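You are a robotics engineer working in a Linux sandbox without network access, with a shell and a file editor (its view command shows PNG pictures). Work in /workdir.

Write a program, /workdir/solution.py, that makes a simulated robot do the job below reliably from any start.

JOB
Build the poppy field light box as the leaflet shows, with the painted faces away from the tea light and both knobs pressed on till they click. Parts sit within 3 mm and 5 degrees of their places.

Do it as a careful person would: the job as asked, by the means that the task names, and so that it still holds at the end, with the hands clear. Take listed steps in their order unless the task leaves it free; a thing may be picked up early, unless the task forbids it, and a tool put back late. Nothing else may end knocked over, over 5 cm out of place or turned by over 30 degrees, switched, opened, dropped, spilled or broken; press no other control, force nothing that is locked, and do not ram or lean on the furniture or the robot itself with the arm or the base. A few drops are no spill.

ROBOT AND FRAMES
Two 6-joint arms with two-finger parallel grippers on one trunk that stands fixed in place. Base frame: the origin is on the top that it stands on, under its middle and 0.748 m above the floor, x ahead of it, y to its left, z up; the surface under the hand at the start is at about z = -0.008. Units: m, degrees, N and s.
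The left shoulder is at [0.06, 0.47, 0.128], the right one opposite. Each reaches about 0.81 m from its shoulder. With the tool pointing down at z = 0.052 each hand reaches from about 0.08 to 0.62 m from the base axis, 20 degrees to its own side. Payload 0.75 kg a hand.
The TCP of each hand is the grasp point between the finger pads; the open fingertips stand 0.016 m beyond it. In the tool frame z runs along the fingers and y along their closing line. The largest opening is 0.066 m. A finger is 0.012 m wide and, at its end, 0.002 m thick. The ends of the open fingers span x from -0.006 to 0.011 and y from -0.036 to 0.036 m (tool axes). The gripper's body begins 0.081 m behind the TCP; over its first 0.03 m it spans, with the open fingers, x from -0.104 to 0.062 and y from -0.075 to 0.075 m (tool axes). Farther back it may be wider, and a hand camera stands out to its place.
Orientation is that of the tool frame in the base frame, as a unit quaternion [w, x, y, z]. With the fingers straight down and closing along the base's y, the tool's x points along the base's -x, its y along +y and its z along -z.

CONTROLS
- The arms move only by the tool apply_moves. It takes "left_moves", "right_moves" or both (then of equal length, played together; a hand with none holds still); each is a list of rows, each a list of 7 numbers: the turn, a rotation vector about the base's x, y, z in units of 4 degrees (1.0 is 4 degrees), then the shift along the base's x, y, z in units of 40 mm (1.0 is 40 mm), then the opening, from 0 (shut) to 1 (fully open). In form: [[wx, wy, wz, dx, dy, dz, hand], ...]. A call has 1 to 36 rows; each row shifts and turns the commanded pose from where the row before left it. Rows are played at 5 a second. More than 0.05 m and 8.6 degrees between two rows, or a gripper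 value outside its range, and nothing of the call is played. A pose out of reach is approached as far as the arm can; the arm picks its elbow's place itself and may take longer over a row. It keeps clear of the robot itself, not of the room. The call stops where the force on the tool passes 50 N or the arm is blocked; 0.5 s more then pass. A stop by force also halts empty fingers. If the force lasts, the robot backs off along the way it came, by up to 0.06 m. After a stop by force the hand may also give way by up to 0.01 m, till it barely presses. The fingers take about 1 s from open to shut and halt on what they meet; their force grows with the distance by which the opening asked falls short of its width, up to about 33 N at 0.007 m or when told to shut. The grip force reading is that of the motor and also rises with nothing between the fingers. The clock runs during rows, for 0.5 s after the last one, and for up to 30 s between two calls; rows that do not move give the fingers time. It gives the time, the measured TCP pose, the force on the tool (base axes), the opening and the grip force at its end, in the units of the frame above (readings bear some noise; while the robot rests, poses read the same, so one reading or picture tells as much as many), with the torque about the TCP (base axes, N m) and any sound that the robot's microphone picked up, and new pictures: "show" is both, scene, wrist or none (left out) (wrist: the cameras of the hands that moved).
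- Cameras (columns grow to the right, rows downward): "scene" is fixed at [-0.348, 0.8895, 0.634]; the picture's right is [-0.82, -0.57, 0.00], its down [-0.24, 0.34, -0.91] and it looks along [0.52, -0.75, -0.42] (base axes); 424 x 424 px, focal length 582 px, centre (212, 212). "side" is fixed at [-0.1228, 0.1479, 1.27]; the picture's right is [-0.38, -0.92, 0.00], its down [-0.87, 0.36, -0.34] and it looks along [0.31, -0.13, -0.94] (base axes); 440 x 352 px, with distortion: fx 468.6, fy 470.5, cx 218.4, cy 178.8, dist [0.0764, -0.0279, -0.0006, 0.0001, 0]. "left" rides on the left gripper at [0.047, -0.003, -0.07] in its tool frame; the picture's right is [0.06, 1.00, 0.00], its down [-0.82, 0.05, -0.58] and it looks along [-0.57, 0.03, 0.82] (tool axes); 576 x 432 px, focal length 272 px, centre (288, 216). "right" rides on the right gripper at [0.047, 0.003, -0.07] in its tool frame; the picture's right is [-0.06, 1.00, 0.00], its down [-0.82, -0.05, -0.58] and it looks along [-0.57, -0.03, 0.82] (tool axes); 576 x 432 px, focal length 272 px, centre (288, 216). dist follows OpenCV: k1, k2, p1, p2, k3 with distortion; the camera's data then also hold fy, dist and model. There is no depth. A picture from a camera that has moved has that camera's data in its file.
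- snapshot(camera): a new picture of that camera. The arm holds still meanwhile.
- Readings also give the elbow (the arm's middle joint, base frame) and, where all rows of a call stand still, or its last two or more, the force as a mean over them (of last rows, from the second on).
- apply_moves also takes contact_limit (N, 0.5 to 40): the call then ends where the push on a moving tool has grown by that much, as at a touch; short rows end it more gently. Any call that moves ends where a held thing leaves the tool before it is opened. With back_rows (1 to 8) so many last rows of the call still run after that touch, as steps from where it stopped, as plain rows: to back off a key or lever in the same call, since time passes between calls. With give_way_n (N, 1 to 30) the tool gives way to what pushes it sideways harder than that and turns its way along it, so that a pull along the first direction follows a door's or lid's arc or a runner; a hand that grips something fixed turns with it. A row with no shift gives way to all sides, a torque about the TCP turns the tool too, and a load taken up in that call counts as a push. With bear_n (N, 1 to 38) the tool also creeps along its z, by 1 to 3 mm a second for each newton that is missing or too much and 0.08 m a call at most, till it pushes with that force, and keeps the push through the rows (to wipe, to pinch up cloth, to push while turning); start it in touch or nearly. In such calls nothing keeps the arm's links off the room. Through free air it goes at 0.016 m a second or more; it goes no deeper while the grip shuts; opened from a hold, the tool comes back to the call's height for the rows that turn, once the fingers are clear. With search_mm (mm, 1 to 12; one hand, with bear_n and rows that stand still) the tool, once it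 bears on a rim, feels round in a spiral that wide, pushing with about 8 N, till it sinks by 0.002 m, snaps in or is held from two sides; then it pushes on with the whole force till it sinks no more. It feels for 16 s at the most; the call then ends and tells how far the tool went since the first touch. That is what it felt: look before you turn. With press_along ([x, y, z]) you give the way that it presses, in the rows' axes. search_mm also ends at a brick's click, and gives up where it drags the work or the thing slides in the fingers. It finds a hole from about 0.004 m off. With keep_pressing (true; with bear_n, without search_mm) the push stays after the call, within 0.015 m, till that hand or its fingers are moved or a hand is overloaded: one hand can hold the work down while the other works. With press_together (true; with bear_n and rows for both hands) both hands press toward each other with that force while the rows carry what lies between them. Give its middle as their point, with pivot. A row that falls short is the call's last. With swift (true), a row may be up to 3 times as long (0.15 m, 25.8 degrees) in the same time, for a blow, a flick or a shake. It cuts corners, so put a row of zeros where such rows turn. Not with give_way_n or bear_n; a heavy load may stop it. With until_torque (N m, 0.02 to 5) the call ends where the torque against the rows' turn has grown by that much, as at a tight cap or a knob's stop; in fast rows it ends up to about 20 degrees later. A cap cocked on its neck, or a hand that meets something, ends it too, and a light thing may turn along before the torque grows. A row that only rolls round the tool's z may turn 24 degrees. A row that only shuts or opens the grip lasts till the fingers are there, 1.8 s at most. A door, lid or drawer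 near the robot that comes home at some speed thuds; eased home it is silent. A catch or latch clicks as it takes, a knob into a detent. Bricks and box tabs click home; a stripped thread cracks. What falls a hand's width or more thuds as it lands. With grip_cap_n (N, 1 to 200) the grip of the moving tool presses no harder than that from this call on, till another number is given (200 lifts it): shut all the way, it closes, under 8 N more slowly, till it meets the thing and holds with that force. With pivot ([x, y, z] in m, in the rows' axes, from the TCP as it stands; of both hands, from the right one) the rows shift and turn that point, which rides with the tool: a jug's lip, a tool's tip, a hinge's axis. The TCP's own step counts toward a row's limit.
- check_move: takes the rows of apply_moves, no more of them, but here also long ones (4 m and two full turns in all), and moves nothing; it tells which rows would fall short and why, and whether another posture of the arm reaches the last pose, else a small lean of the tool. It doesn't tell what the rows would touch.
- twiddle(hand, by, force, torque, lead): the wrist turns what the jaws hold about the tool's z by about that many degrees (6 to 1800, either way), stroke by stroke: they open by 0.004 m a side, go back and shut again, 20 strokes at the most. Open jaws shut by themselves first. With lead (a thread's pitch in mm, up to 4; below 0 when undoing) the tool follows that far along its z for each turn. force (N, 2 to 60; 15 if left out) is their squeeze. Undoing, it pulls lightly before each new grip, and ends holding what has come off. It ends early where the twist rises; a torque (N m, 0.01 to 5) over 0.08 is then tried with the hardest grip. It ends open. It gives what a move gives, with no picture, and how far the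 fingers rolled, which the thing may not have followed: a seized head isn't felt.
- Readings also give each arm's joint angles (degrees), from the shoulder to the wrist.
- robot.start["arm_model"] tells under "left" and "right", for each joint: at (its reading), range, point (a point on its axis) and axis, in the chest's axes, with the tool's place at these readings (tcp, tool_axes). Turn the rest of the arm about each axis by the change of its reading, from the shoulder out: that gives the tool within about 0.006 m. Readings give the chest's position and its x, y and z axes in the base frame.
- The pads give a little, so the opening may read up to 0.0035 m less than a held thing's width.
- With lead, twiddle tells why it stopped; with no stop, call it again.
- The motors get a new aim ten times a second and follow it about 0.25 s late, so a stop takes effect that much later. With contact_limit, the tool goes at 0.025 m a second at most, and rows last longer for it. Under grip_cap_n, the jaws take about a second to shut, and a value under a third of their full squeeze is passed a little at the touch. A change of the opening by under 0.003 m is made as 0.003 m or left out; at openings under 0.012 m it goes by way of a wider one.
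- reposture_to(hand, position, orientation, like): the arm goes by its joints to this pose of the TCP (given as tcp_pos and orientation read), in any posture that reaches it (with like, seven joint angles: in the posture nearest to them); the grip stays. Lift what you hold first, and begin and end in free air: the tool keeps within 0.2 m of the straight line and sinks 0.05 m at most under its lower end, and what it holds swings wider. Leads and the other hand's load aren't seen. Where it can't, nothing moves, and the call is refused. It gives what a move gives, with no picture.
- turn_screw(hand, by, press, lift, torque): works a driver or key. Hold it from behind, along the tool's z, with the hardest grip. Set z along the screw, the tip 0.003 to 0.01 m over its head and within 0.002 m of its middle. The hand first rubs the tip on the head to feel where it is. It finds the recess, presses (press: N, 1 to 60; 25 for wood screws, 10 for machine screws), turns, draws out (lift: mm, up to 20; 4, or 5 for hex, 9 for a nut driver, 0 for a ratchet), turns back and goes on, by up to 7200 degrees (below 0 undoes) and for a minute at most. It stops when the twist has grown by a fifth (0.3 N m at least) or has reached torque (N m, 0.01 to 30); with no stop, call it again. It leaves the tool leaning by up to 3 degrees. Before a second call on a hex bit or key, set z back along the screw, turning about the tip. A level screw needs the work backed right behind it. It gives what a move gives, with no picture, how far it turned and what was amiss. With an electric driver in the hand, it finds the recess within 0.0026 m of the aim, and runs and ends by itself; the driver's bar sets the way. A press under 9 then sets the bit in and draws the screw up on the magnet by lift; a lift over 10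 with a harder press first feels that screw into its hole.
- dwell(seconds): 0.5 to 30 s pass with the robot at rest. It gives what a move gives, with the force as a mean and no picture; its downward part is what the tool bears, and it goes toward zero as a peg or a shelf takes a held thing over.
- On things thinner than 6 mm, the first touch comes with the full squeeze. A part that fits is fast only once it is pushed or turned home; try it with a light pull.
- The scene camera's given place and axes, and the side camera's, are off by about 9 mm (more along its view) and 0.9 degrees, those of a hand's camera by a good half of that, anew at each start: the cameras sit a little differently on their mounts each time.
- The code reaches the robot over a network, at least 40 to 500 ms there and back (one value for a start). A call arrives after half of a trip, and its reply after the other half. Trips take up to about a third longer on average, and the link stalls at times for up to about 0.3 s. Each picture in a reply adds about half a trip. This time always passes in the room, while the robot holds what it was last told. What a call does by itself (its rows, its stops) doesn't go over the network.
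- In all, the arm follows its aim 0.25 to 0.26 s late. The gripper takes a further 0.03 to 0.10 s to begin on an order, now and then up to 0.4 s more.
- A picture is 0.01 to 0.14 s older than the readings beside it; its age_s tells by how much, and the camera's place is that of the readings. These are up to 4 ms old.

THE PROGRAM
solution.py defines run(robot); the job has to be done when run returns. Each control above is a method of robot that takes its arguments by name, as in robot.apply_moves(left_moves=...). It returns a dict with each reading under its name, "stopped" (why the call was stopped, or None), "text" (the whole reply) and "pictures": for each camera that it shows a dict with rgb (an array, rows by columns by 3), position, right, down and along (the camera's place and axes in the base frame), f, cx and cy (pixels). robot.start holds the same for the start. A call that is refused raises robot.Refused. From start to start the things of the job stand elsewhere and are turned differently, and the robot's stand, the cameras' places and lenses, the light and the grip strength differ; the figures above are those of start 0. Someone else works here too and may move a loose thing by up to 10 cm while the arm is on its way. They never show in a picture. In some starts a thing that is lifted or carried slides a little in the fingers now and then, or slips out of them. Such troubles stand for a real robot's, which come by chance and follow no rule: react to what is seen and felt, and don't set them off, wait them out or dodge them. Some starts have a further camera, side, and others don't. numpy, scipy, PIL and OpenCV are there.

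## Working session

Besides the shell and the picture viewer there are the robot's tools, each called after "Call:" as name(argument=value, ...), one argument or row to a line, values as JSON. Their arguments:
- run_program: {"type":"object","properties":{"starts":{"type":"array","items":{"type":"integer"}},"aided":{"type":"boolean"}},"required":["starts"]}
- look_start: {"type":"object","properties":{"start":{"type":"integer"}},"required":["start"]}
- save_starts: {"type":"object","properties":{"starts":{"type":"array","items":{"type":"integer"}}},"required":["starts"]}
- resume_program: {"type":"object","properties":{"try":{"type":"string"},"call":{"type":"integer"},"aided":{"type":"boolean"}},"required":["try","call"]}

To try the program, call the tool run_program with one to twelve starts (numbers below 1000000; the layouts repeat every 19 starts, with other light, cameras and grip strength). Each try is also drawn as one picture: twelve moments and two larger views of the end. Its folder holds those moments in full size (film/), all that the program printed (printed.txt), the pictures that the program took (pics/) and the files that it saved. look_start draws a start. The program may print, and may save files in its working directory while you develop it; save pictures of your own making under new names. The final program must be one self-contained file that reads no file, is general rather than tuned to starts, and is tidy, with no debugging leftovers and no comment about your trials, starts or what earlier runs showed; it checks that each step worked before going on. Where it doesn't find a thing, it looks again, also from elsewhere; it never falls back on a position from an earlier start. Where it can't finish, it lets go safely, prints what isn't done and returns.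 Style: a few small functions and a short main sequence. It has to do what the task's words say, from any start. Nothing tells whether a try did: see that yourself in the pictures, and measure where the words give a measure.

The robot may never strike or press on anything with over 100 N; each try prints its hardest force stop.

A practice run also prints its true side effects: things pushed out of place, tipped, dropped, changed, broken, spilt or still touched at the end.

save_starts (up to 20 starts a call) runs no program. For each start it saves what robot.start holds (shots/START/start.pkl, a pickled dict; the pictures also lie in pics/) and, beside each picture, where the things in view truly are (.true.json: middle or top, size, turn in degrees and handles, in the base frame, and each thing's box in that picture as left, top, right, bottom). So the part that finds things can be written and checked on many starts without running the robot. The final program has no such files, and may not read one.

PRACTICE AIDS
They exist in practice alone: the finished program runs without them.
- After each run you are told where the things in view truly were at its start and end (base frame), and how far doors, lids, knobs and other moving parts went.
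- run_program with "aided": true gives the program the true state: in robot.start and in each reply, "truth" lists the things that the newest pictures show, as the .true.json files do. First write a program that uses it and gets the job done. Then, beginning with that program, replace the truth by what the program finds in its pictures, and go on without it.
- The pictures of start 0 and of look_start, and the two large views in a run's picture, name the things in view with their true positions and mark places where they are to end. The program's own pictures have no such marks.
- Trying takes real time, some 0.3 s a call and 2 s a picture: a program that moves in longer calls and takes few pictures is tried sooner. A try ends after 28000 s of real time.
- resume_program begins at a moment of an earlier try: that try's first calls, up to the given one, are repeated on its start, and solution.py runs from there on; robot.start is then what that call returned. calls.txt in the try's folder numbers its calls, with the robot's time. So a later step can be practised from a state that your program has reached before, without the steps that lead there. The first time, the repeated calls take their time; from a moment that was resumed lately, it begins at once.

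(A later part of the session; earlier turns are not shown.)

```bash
        pixels = self.pixels(points)
        normals = unit(self.pixels(points + 0.1 * rows[:, 3:] @ seen[:3, :3].T) - pixels)[:, ::-1] * (-1, 1)
        pull = np.c_[normals, -(normals * points[:, :2]).sum(1) / points[:, 2]] * self.focal / points[:, 2:]
        pull = pull @ seen[:3, :3]
        return pixels, normals, np.c_[np.cross(rows[:, :3], pull), pull]

    def twists(self, body):
        """From the filter's errors to the body's twist against this camera, in the body's frame."""
        return adjoint(inv(body.pose())) @ (body.jacobian() - self.camera.jacobian())

    def nearest_edges(self, pixels, normals, reach):
        """How far along each normal the picture has an edge, and how strong it is."""
        steps = np.arange(-reach - 1, reach + 1.01, 0.25)
        along = normals[:, ::-1] * (-1, 1)
        places = pixels[:, None, None] + steps[:, None, None] * normals[:, None, None]
        places = np.float32(places + np.array([-1.5, -0.5, 0.5, 1.5])[:, None] * along[:, None, None])
        strips = cv2.remap(self.rgb, places.reshape(len(pixels), -1, 2), None, cv2.INTER_CUBIC,
                           borderMode=cv2.BORDER_REPLICATE).reshape(len(pixels), len(steps), 4, 3)
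        profile, slant = strips.mean(2), (strips[:, :, 2:] - strips[:, :, :2]).mean(2) / 2
        rise = norm(profile[:, 5:] - profile[:, :-5], axis=2) / 1.25
        steps, level = (steps[5:] + steps[:-5]) / 2, np.sqrt(profile[:, 2:-3].mean(2).clip(0) / 100 + 0.15)
        before, peak, after = rise[:, :-2], rise[:, 1:-1], rise[:, 2:]
        sharp = (peak > after) & (peak >= before) & (peak > 2 * norm(slant[:, 3:-4], axis=2))
        strength = sharp * peak / level[:, 1:-1]
        best = (np.minimum(strength, 25) * np.exp(-(steps[1:-1] / reach) ** 2 * 1.5)).argmax(1)
        a, b, c, strength = (v[np.arange(len(best)), best] for v in (before, peak, after, strength))
        return steps[best + 1] + 0.125 * np.clip((a - c) / (a - 2 * b + c - 1e-6), -1, 1), strength


def screens(scene, without=()):
    return np.concatenate([scene.solids(without), *(arm.solids() for arm in scene.arms)])


def snap(arm):
    """Takes a picture. What the filter has learnt of the arms' local error fades as they move."""
    scene = arm.scene
    for each in scene.arms:
        keep, slot = np.exp(-norm(each.q - each.looked_from) / 60), each.tool.slot
        scene.covariance[slot] *= keep
        scene.covariance[:, slot] *= keep
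        each.tool.loosen((1 - keep ** 2) * WOBBLE)
        each.tool.local, each.looked_from = pose_of(keep * twist_of(each.tool.local)), each.q
    return View(arm, arm.robot.snapshot(camera=arm.side)['pictures'][arm.side])


def rough_fits(body, views, count=1, tries=6000):
    """Samples the filter's uncertainty and climbs on the edge maps. Returns (score, correction), best first."""
    covariance, parts = body.scene.covariance, []
    for view in views:
        rows = view.edges_of(body)
        if len(rows) > 5:
            rows, seen = rows[::len(rows) // 130 + 1], body.pose_in(view.camera)
            parts.append((view, seen, rows[:, :3], *view.slopes(seen, rows)[1:], view.twists(body), view.core_of(body)))
    if not parts:
        return []
    values, vectors = np.linalg.eigh(covariance)
    root = vectors * np.sqrt(values.clip(0))
    moves = np.vstack([slopes @ twists @ root for *_, slopes, twists, _ in parts])
    pixels, axes = np.linalg.svd(moves / np.sqrt(len(moves)), full_matrices=False)[1:]
    axes, pixels = root @ axes[pixels > 0.15].T, pixels[pixels > 0.15]

    def score(samples, blur):
        total = -0.006 * (samples ** 2).sum(1)
        for view, seen, points, normals, _, twists, core in parts:
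            poses = seen @ pose_of(samples @ (twists @ axes).T)
            layer = np.round(np.arctan2(normals[:, 1], normals[:, 0]) * 8 / np.pi).astype(int) % 8
            value = view.lookup(view.edge_maps(blur), view.pixels(carry(poses, points)), layer).mean(1)
            if body.shape.colour and len(core):
                value += 0.3 * (view.lookup(view.colour_map(body.shape.colour), view.pixels(carry(poses, core))).mean(1) - 1)
            total += value * len(points) / len(moves)
        return total

    samples = 1.2 * RNG.standard_normal((int(np.clip(10 * np.prod(np.maximum(1, pixels / 1.2)), 60, tries)), len(pixels)))
    samples[0] = 0
    values = np.concatenate([score(chunk, 3) for chunk in np.array_split(samples, len(samples) // 2000 + 1)])
    for keep, step, blur in (60, 4, 3), (40, 2.5, 3), (30, 2, 2), (20, 1.5, 2), (12, 1, 1), (8, 0.7, 1), (6, 0.4, 1):
        samples = samples[np.argsort(-values)[:keep]]
        jitter = RNG.standard_normal((len(samples), 14, len(pixels))) * np.minimum(0.6, 0.7 * step / pixels)
        jitter[:, 0] = 0
        trials = samples[:, None] + jitter
        values = score(np.concatenate(trials), blur).reshape(len(samples), -1)
        samples, values = trials[np.arange(len(samples)), values.argmax(1)], values.max(1)
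    best = []
    for i in np.argsort(-values):
        if all(norm((samples[i] - samples[j]) * pixels) > 1.5 for j in best):
            best.append(i)
    return [(values[i], axes @ samples[i]) for i in best[:count]]


def fine_fit(body, views, error):
    """An iterated filter update from a rough correction. Returns how well the body then matches, 0 to 1."""
    scene = body.scene
    scene.correct(error)
    prior, one = scene.covariance, np.eye(len(error))
    for reach in (3, 2, 2, 1.5):
        slopes, gaps, weights = [], [], []
        for view in views:
            rows = view.edges_of(body)
            if len(rows):
                pixels, normals, slope = view.slopes(body.pose_in(view.camera), rows)
                gap, strength = view.nearest_edges(pixels, normals, reach)
                slopes.append(slope @ view.twists(body))
                gaps.append(gap)
                weights.append(np.clip((strength - 3) / 12, 0, 1) / (0.3 + (0.35 * norm(slope[:, 3:], axis=1)) ** 2))
        if sum(map(len, gaps)) < 8:
            return 0
        slopes, gaps, weights, before = np.vstack(slopes), np.concatenate(gaps), np.concatenate(weights), error
        for _ in range(4):
            misses = gaps - slopes @ (error - before)
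            weighted = slopes.T * weights / (1 + (misses / (0.3 * reach)) ** 2) / max(1, len(gaps) / 100) ** 0.5
            gain = prior @ inv(one + weighted @ slopes @ prior)
            error = gain @ weighted @ (gaps + slopes @ before)
        scene.correct(error - before)
    scene.covariance = (gain + gain.T) / 2
    match = np.mean((weights > 0) / (1 + (misses / 0.9) ** 4))
    if body.shape.colour:
        hits = [view.lookup(view.colour_map(body.shape.colour), view.pixels(carry(body.pose_in(view.camera), view.core_of(body))))
                for view in views]
        match *= min(1, (np.sum(np.concatenate(hits)) + 1) / (0.6 * sum(map(len, hits)) + 1))
    return match


def locate(body, views, guesses=None, need=0.5, tries=6000):
    """Fits a body where it is expected, or else around each guess (parent, pose, covariance). True if it is there."""
    scene = body.scene
    saved, fits = scene.save(), []
    for guess in guesses or [None]:
        body.known = True
        if guess:
            body.hang(*guess)
        fits += [(value, error, scene.save()) for value, error in rough_fits(body, views, 2, tries)]
    best, body.match = saved, 0
    fits.sort(key=lambda fit: -fit[0])
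    for value, error, state in fits[:4]:
        if value > fits[0][0] - 0.08:
            scene.restore(state)
            match = fine_fit(body, views, error)
            if match > body.match:
                best, body.match = scene.save(), match
    scene.restore(best if body.match > need else saved)
    return body.match > need
E
cat > /workdir/dev/build.sh <<'E'
#!/bin/bash
cd /workdir/src && cat [a-z]_*.py > /workdir/dev/prog.py
E
chmod +x /workdir/dev/build.sh; /workdir/dev/build.sh
cd /workdir/dev; cat > dbg.py <<'E'
import numpy as np, cv2, pickle
import prog
from prog import *
np.set_printoptions(linewidth=200,suppress=True,precision=2)
def overlay(view,bodies=None,sc=2,crop=None,gamma=1):
    sc_=sc; im=(255*(view.rgb/255)**gamma).astype(np.uint8)[:,:,::-1]; im=cv2.resize(im,None,fx=sc,fy=sc,interpolation=cv2.INTER_CUBIC)
    scene=view.arm.scene
    for b in bodies or scene.things():
        rows=view.edges_of(b)
        if not len(rows): continue
        u,n,_=view.slopes(b.pose_in(view.camera),rows); gap,st=view.nearest_edges(u,n,1.5)
        for p,g,s in zip(u,gap,st):
            col=(0,255,0) if s>3 and abs(g)<.8 else (0,0,255) if s>3 else (255,0,255)
            cv2.circle(im,tuple(np.round((p+.5)*sc*16-8).astype(int)),int(11+3*sc),col,-1,cv2.LINE_AA,4)
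    if crop is not None:
        c=view.pixels(carry(crop[0].pose_in(view.camera),crop[0].shape.middle[None]))[0].clip(0,view.size); h=int(crop[1]*sc)
        im=np.pad(im,((h,h),(h,h),(0,0))); x,y=(c*sc).astype(int); im=im[y:y+2*h,x:x+2*h]
    return im[::-1,::-1].copy()
def montage(ims,fn='m.png',cols=3,sc=1):
    H=max(i.shape[0] for i in ims); W=max(i.shape[1] for i in ims); ims=[np.pad(i,((0,H-i.shape[0]),(0,W-i.shape[1]),(0,0))) for i in ims]
    while len(ims)%cols: ims.append(ims[0]*0)
    im=np.vstack([np.hstack(ims[i:i+cols]) for i in range(0,len(ims),cols)])
    cv2.imwrite(fn,im if sc==1 else cv2.resize(im,None,fx=sc,fy=sc,interpolation=cv2.INTER_AREA))
def say(b,ref=None):
    T=b.pose() if ref is None else b.pose_in(ref); return f"{b.name} {T[:3,3].round(1)} yaw {heading(T):.1f} tilt {np.degrees(np.arccos(min(1,T[2,2]))):.1f} match {getattr(b,'match',0):.2f}"
E
cat > t1.py <<'E'
from dbg import *
import time
L=pickle.load(open('/workdir/runs/004_start0/log.pkl','rb'))
class R:
    start=L[0][1]
    def snapshot(s,camera): return s.o
r=R(); sc=Scene(); A={s:Arm(sc,r,s) for s in('left','right')}
base=Body(sc,'base',BASE); tray=Body(sc,'tray',TRAY); leaf=Body(sc,'leaflet',LEAFLET); rack=Body(sc,'rack',RACK)
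walls=[Body(sc,'wall',WALL) for i in range(2)]; roof=Body(sc,'roof',ROOF); light=Body(sc,'light',LIGHT); knob=Body(sc,'knob',KNOB)
def G(x,y,z,yaws,s,sy): return [(sc.table,shift(x,y,z)@turn(Z,a),spread((0,0,sy),(s,s,0))) for a in yaws]
ims=[]
for i,(t,o) in enumerate(L[1:]):
    r.o=o
    for a in A.values(): a.read(o)
    v=snap(A['left' if t=='rack' else 'right']); t0=time.time()
    for b in sc.things():
        if len(v.edges_of(b))>25: print('  ',locate(b,[v]),say(b))
    if i==0: print(locate(base,[v],G(240,0,0,range(0,360,20),50,7)),say(base))
    if i==5: print(locate(leaf,[v],G(440,0,0,[-90],50,6),.3),say(leaf))
    if i==13: 
        print(locate(tray,[v],G(290,-240,0,[-90],45,6),.3),say(tray))
        print(locate(roof,[v],G(260,-240,6,range(0,180,20),50,7)),say(roof))
    if i==15: print(locate(walls[0],[v],G(330,-200,6,range(0,180,20),50,7)),say(walls[0]))
    if i==17:
        print(locate(light,[v],G(330,-240,6,[0],50,0)),say(light)); print(locate(knob,[v],G(330,-240,6,[0],50,0)),say(knob))
    print(i,t,round(time.time()-t0,1),'s',A['right'].local,twist_of(A['right'].camera.local)[3:])
    if i in(0,5,8,13,15,17): ims.append(overlay(v,sc=1.3))
montage(ims,cols=2)
E
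python t1.py 2>&1 | cut -c1-150
```

```text
True base [244.1  24.1  -7.2] yaw -84.1 tilt 0.0 match 0.94
0 base 1.8 s [ 0.3  -0.78 -0.02  2.12  0.97 -0.34] [ 47.95   2.59 -70.5 ]
   True base [242.9  22.9  -7.4] yaw -84.1 tilt 0.0 match 0.92
1 base 0.1 s [ 0.28 -1.16  0.8   2.41  0.65 -0.39] [ 47.85   2.6  -71.24]
   True base [251.5  20.9  -8.1] yaw -84.3 tilt 0.0 match 0.96
2 base 0.1 s [ 0.01 -0.52  0.22  2.39  1.   -0.54] [ 50.51  -2.63 -73.15]
   True base [249.8  21.9  -8.8] yaw -84.0 tilt 0.0 match 0.98
3 base 0.1 s [ 0.29 -0.39  0.14  2.35  0.99 -0.51] [ 50.86  -2.97 -72.97]
   True base [250.3  21.8  -8.5] yaw -84.1 tilt 0.0 match 0.96
4 base 0.1 s [ 0.24 -0.36  0.07  2.35  1.03 -0.47] [ 50.91  -2.85 -73.14]
   True base [250.4  21.6  -8.5] yaw -84.0 tilt 0.0 match 0.94
True leaflet [433.    0.   -8.5] yaw -88.8 tilt 0.0 match 0.99
5 base 0.2 s [ 0.08 -0.27  0.    2.33  1.08 -0.55] [ 51.21  -2.92 -73.51]
   True base [251.7  21.1  -8.5] yaw -84.1 tilt 0.0 match 0.98
6 base 0.1 s [ 0.06 -0.25 -0.03  2.34  1.1  -0.62] [ 51.44  -2.97 -73.46]
   True base [254.9  19.6  -8. ] yaw -84.3 tilt 0.0 match 0.90
7 rod 0.1 s [-0.3  -0.27 -0.04  2.31  1.17 -0.78] [ 51.51  -3.22 -73.74]
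   True base [254.6  19.7  -7.8] yaw -84.3 tilt 0.0 match 0.94
   True leaflet [435.7   0.1  -7.9] yaw -88.7 tilt 0.0 match 0.88
8 groove 0.2 s [-0.22 -0.28 -0.05  2.31  1.17 -0.77] [ 51.48  -3.17 -73.77]
   True base [254.2  19.9  -8.6] yaw -84.3 tilt 0.0 match 0.95
9 recess 0.1 s [-0.21 -0.26 -0.01  2.31  1.13 -0.69] [ 51.62  -3.11 -73.32]
   True base [254.6  19.8  -8.4] yaw -84.4 tilt 0.0 match 0.95
   True leaflet [436.1  43.9  -8.4] yaw -89.0 tilt 0.0 match 0.85
10 walls 0.1 s [-0.33 -0.27 -0.02  2.29  1.14 -0.64] [ 51.54  -3.08 -73.37]
   True base [255.1  19.5  -8.2] yaw -84.5 tilt 0.0 match 0.88
   True leaflet [433.   46.3  -8.3] yaw -88.6 tilt 0.0 match 0.75
11 walls 0.2 s [ 0.05 -0.29  0.    2.29  1.16 -0.62] [ 51.55  -3.14 -73.38]
   True base [252.3  20.4  -8.2] yaw -84.2 tilt 0.0 match 0.90
   True leaflet [431.1  47.9  -8.3] yaw -88.5 tilt 0.0 match 0.52
12 walls 0.2 s [ 0.29 -0.29  0.01  2.29  1.16 -0.61] [ 51.58  -3.11 -73.35]
   True base [250.   21.3  -8.5] yaw -83.9 tilt 0.0 match 0.98
True tray [ 284.8 -211.9   -7.7] yaw -86.9 tilt 0.0 match 0.78
True roof [ 217.  -212.2   -1.7] yaw 93.0 tilt 0.0 match 0.88
13 roof 0.7 s [ 0.24 -0.37  0.03  2.3   1.17 -0.64] [ 51.44  -3.18 -73.37]
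   True base [250.4  21.2  -7.8] yaw -83.9 tilt 0.0 match 0.87
   True tray [ 285.3 -212.5   -7.4] yaw -87.0 tilt 0.0 match 0.92
   True roof [ 217.2 -212.3   -1.4] yaw 93.0 tilt 0.0 match 0.96
14 roof 0.2 s [ 0.2  -0.39  0.02  2.32  1.21 -0.65] [ 51.53  -3.14 -73.43]
   True base [250.7  20.9  -7.4] yaw -84.0 tilt 0.0 match 0.89
   True tray [ 285.3 -212.4   -7.3] yaw -87.0 tilt 0.0 match 0.74
   True leaflet [432.   46.9  -7.3] yaw -88.6 tilt 0.0 match 0.73
   True roof [ 217.3 -212.5   -1.3] yaw 92.9 tilt 0.0 match 0.90
True wall [ 352.  -175.8   -1.3] yaw 92.1 tilt 0.0 match 0.99
15 roof 0.5 s [ 0.19 -0.4   0.03  2.33  1.21 -0.66] [ 51.55  -3.16 -73.38]
   True base [250.7  20.8  -7.4] yaw -84.0 tilt 0.0 match 0.85
   True tray [ 285.3 -212.5   -7.2] yaw -87.0 tilt 0.0 match 0.77
   True leaflet [431.1  47.8  -7.2] yaw -88.5 tilt 0.0 match 0.60
   True wall [ 351.4 -174.9   -1.3] yaw 93.0 tilt 0.0 match 0.93
   True roof [ 216.9 -212.3   -1.3] yaw 93.0 tilt 0.0 match 0.91
16 roof 0.2 s [ 0.26 -0.4   0.03  2.33  1.21 -0.68] [ 51.55  -3.11 -73.45]
   True base [250.4  21.   -7.3] yaw -83.9 tilt 0.0 match 0.70
   True tray [ 285.8 -212.5   -7.8] yaw -87.0 tilt 0.0 match 0.89
   True leaflet [431.8  47.6  -7.8] yaw -88.5 tilt 0.0 match 0.71
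   True wall [ 352.1 -175.    -1.6] yaw 93.0 tilt 0.0 match 0.86
   True roof [ 217.5 -212.4   -1.5] yaw 93.0 tilt 0.0 match 0.94
True light [ 382.1 -258.2   -1.5] yaw 0.0 tilt 0.0 match 0.94
True knob [ 323.7 -288.8   -1.5] yaw 0.0 tilt 0.0 match 0.89
17 knobs 0.3 s [ 0.23 -0.37  0.01  2.3   1.19 -0.74] [ 51.52  -3.29 -73.25]
   True base [250.8  20.8  -7.5] yaw -83.9 tilt 0.0 match 0.78
   True tray [ 285.9 -212.4   -7.5] yaw -87.0 tilt 0.0 match 0.84
   True wall [ 352.5 -175.5   -1.4] yaw 92.9 tilt 0.0 match 0.86
   True roof [ 217.9 -212.6   -1.4] yaw 92.9 tilt 0.0 match 0.90
   True light [ 382.5 -258.9   -1.3] yaw 0.0 tilt 0.0 match 0.93
   True knob [ 324.1 -289.5   -1.4] yaw -0.0 tilt 0.0 match 0.74
18 knobs 0.3 s [ 0.1  -0.35 -0.02  2.31  1.23 -0.75] [ 51.67  -3.22 -73.28]
   True tray [ 286.3 -213.1   -7. ] yaw -87.1 tilt 0.0 match 0.86
   True wall [ 352.5 -175.7   -1. ] yaw 93.0 tilt 0.0 match 0.98
   True light [ 382.7 -259.3   -0.9] yaw 0.0 tilt 0.0 match 0.86
   True knob [ 324.2 -289.9   -0.9] yaw 0.0 tilt 0.0 match 0.78
19 knobs 0.2 s [ 0.06 -0.36 -0.03  2.31  1.28 -0.74] [ 51.74  -3.23 -73.52]
   True base [257.   18.2  -6.9] yaw -84.7 tilt 0.0 match 0.91
   False leaflet [438.3  42.5  -6.9] yaw -89.2 tilt 0.0 match 0.35
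20 rack 0.2 s [-0.55 -0.36 -0.05  2.3   1.29 -0.76] [ 51.77  -3.22 -73.54]
   True base [258.5  17.6  -6.8] yaw -84.8 tilt 0.0 match 0.92
   True tray [ 289.8 -216.1   -6.8] yaw -87.9 tilt 0.0 match 0.82
   True leaflet [439.5  41.8  -6.8] yaw -89.3 tilt 0.0 match 0.66
   True wall [ 355.8 -179.1   -0.9] yaw 92.4 tilt 0.0 match 0.52
   True roof [ 221.1 -214.8   -0.9] yaw 92.2 tilt 0.0 match 0.95
21 rack 0.3 s [-0.62 -0.36 -0.05  2.3   1.29 -0.77] [ 51.79  -3.21 -73.55]
   True base [261.3  16.5  -6.8] yaw -85.1 tilt 0.0 match 0.85
   True tray [ 291.2 -217.4   -6.8] yaw -88.2 tilt 0.0 match 0.83
   False leaflet [442.8  39.5  -6.8] yaw -89.7 tilt 0.0 match 0.44
   True wall [ 358.  -181.3   -0.9] yaw 91.9 tilt 0.0 match 0.68
   True roof [ 223.  -215.9   -0.8] yaw 91.8 tilt 0.0 match 0.92
22 rack 0.3 s [-1.03 -0.36 -0.06  2.3   1.3  -0.78] [ 51.81  -3.19 -73.57]
   True base [261.6  16.3  -6.8] yaw -85.2 tilt 0.0 match 0.76
   True tray [ 291.4 -217.6   -6.8] yaw -88.2 tilt 0.0 match 0.73
   True leaflet [443.4  38.9  -6.8] yaw -89.8 tilt 0.0 match 0.61
   True wall [ 358.6 -182.    -0.8] yaw 91.8 tilt 0.0 match 0.50
23 rack 0.2 s [-1.13 -0.36 -0.05  2.3   1.3  -0.79] [ 51.81  -3.2  -73.56]
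```

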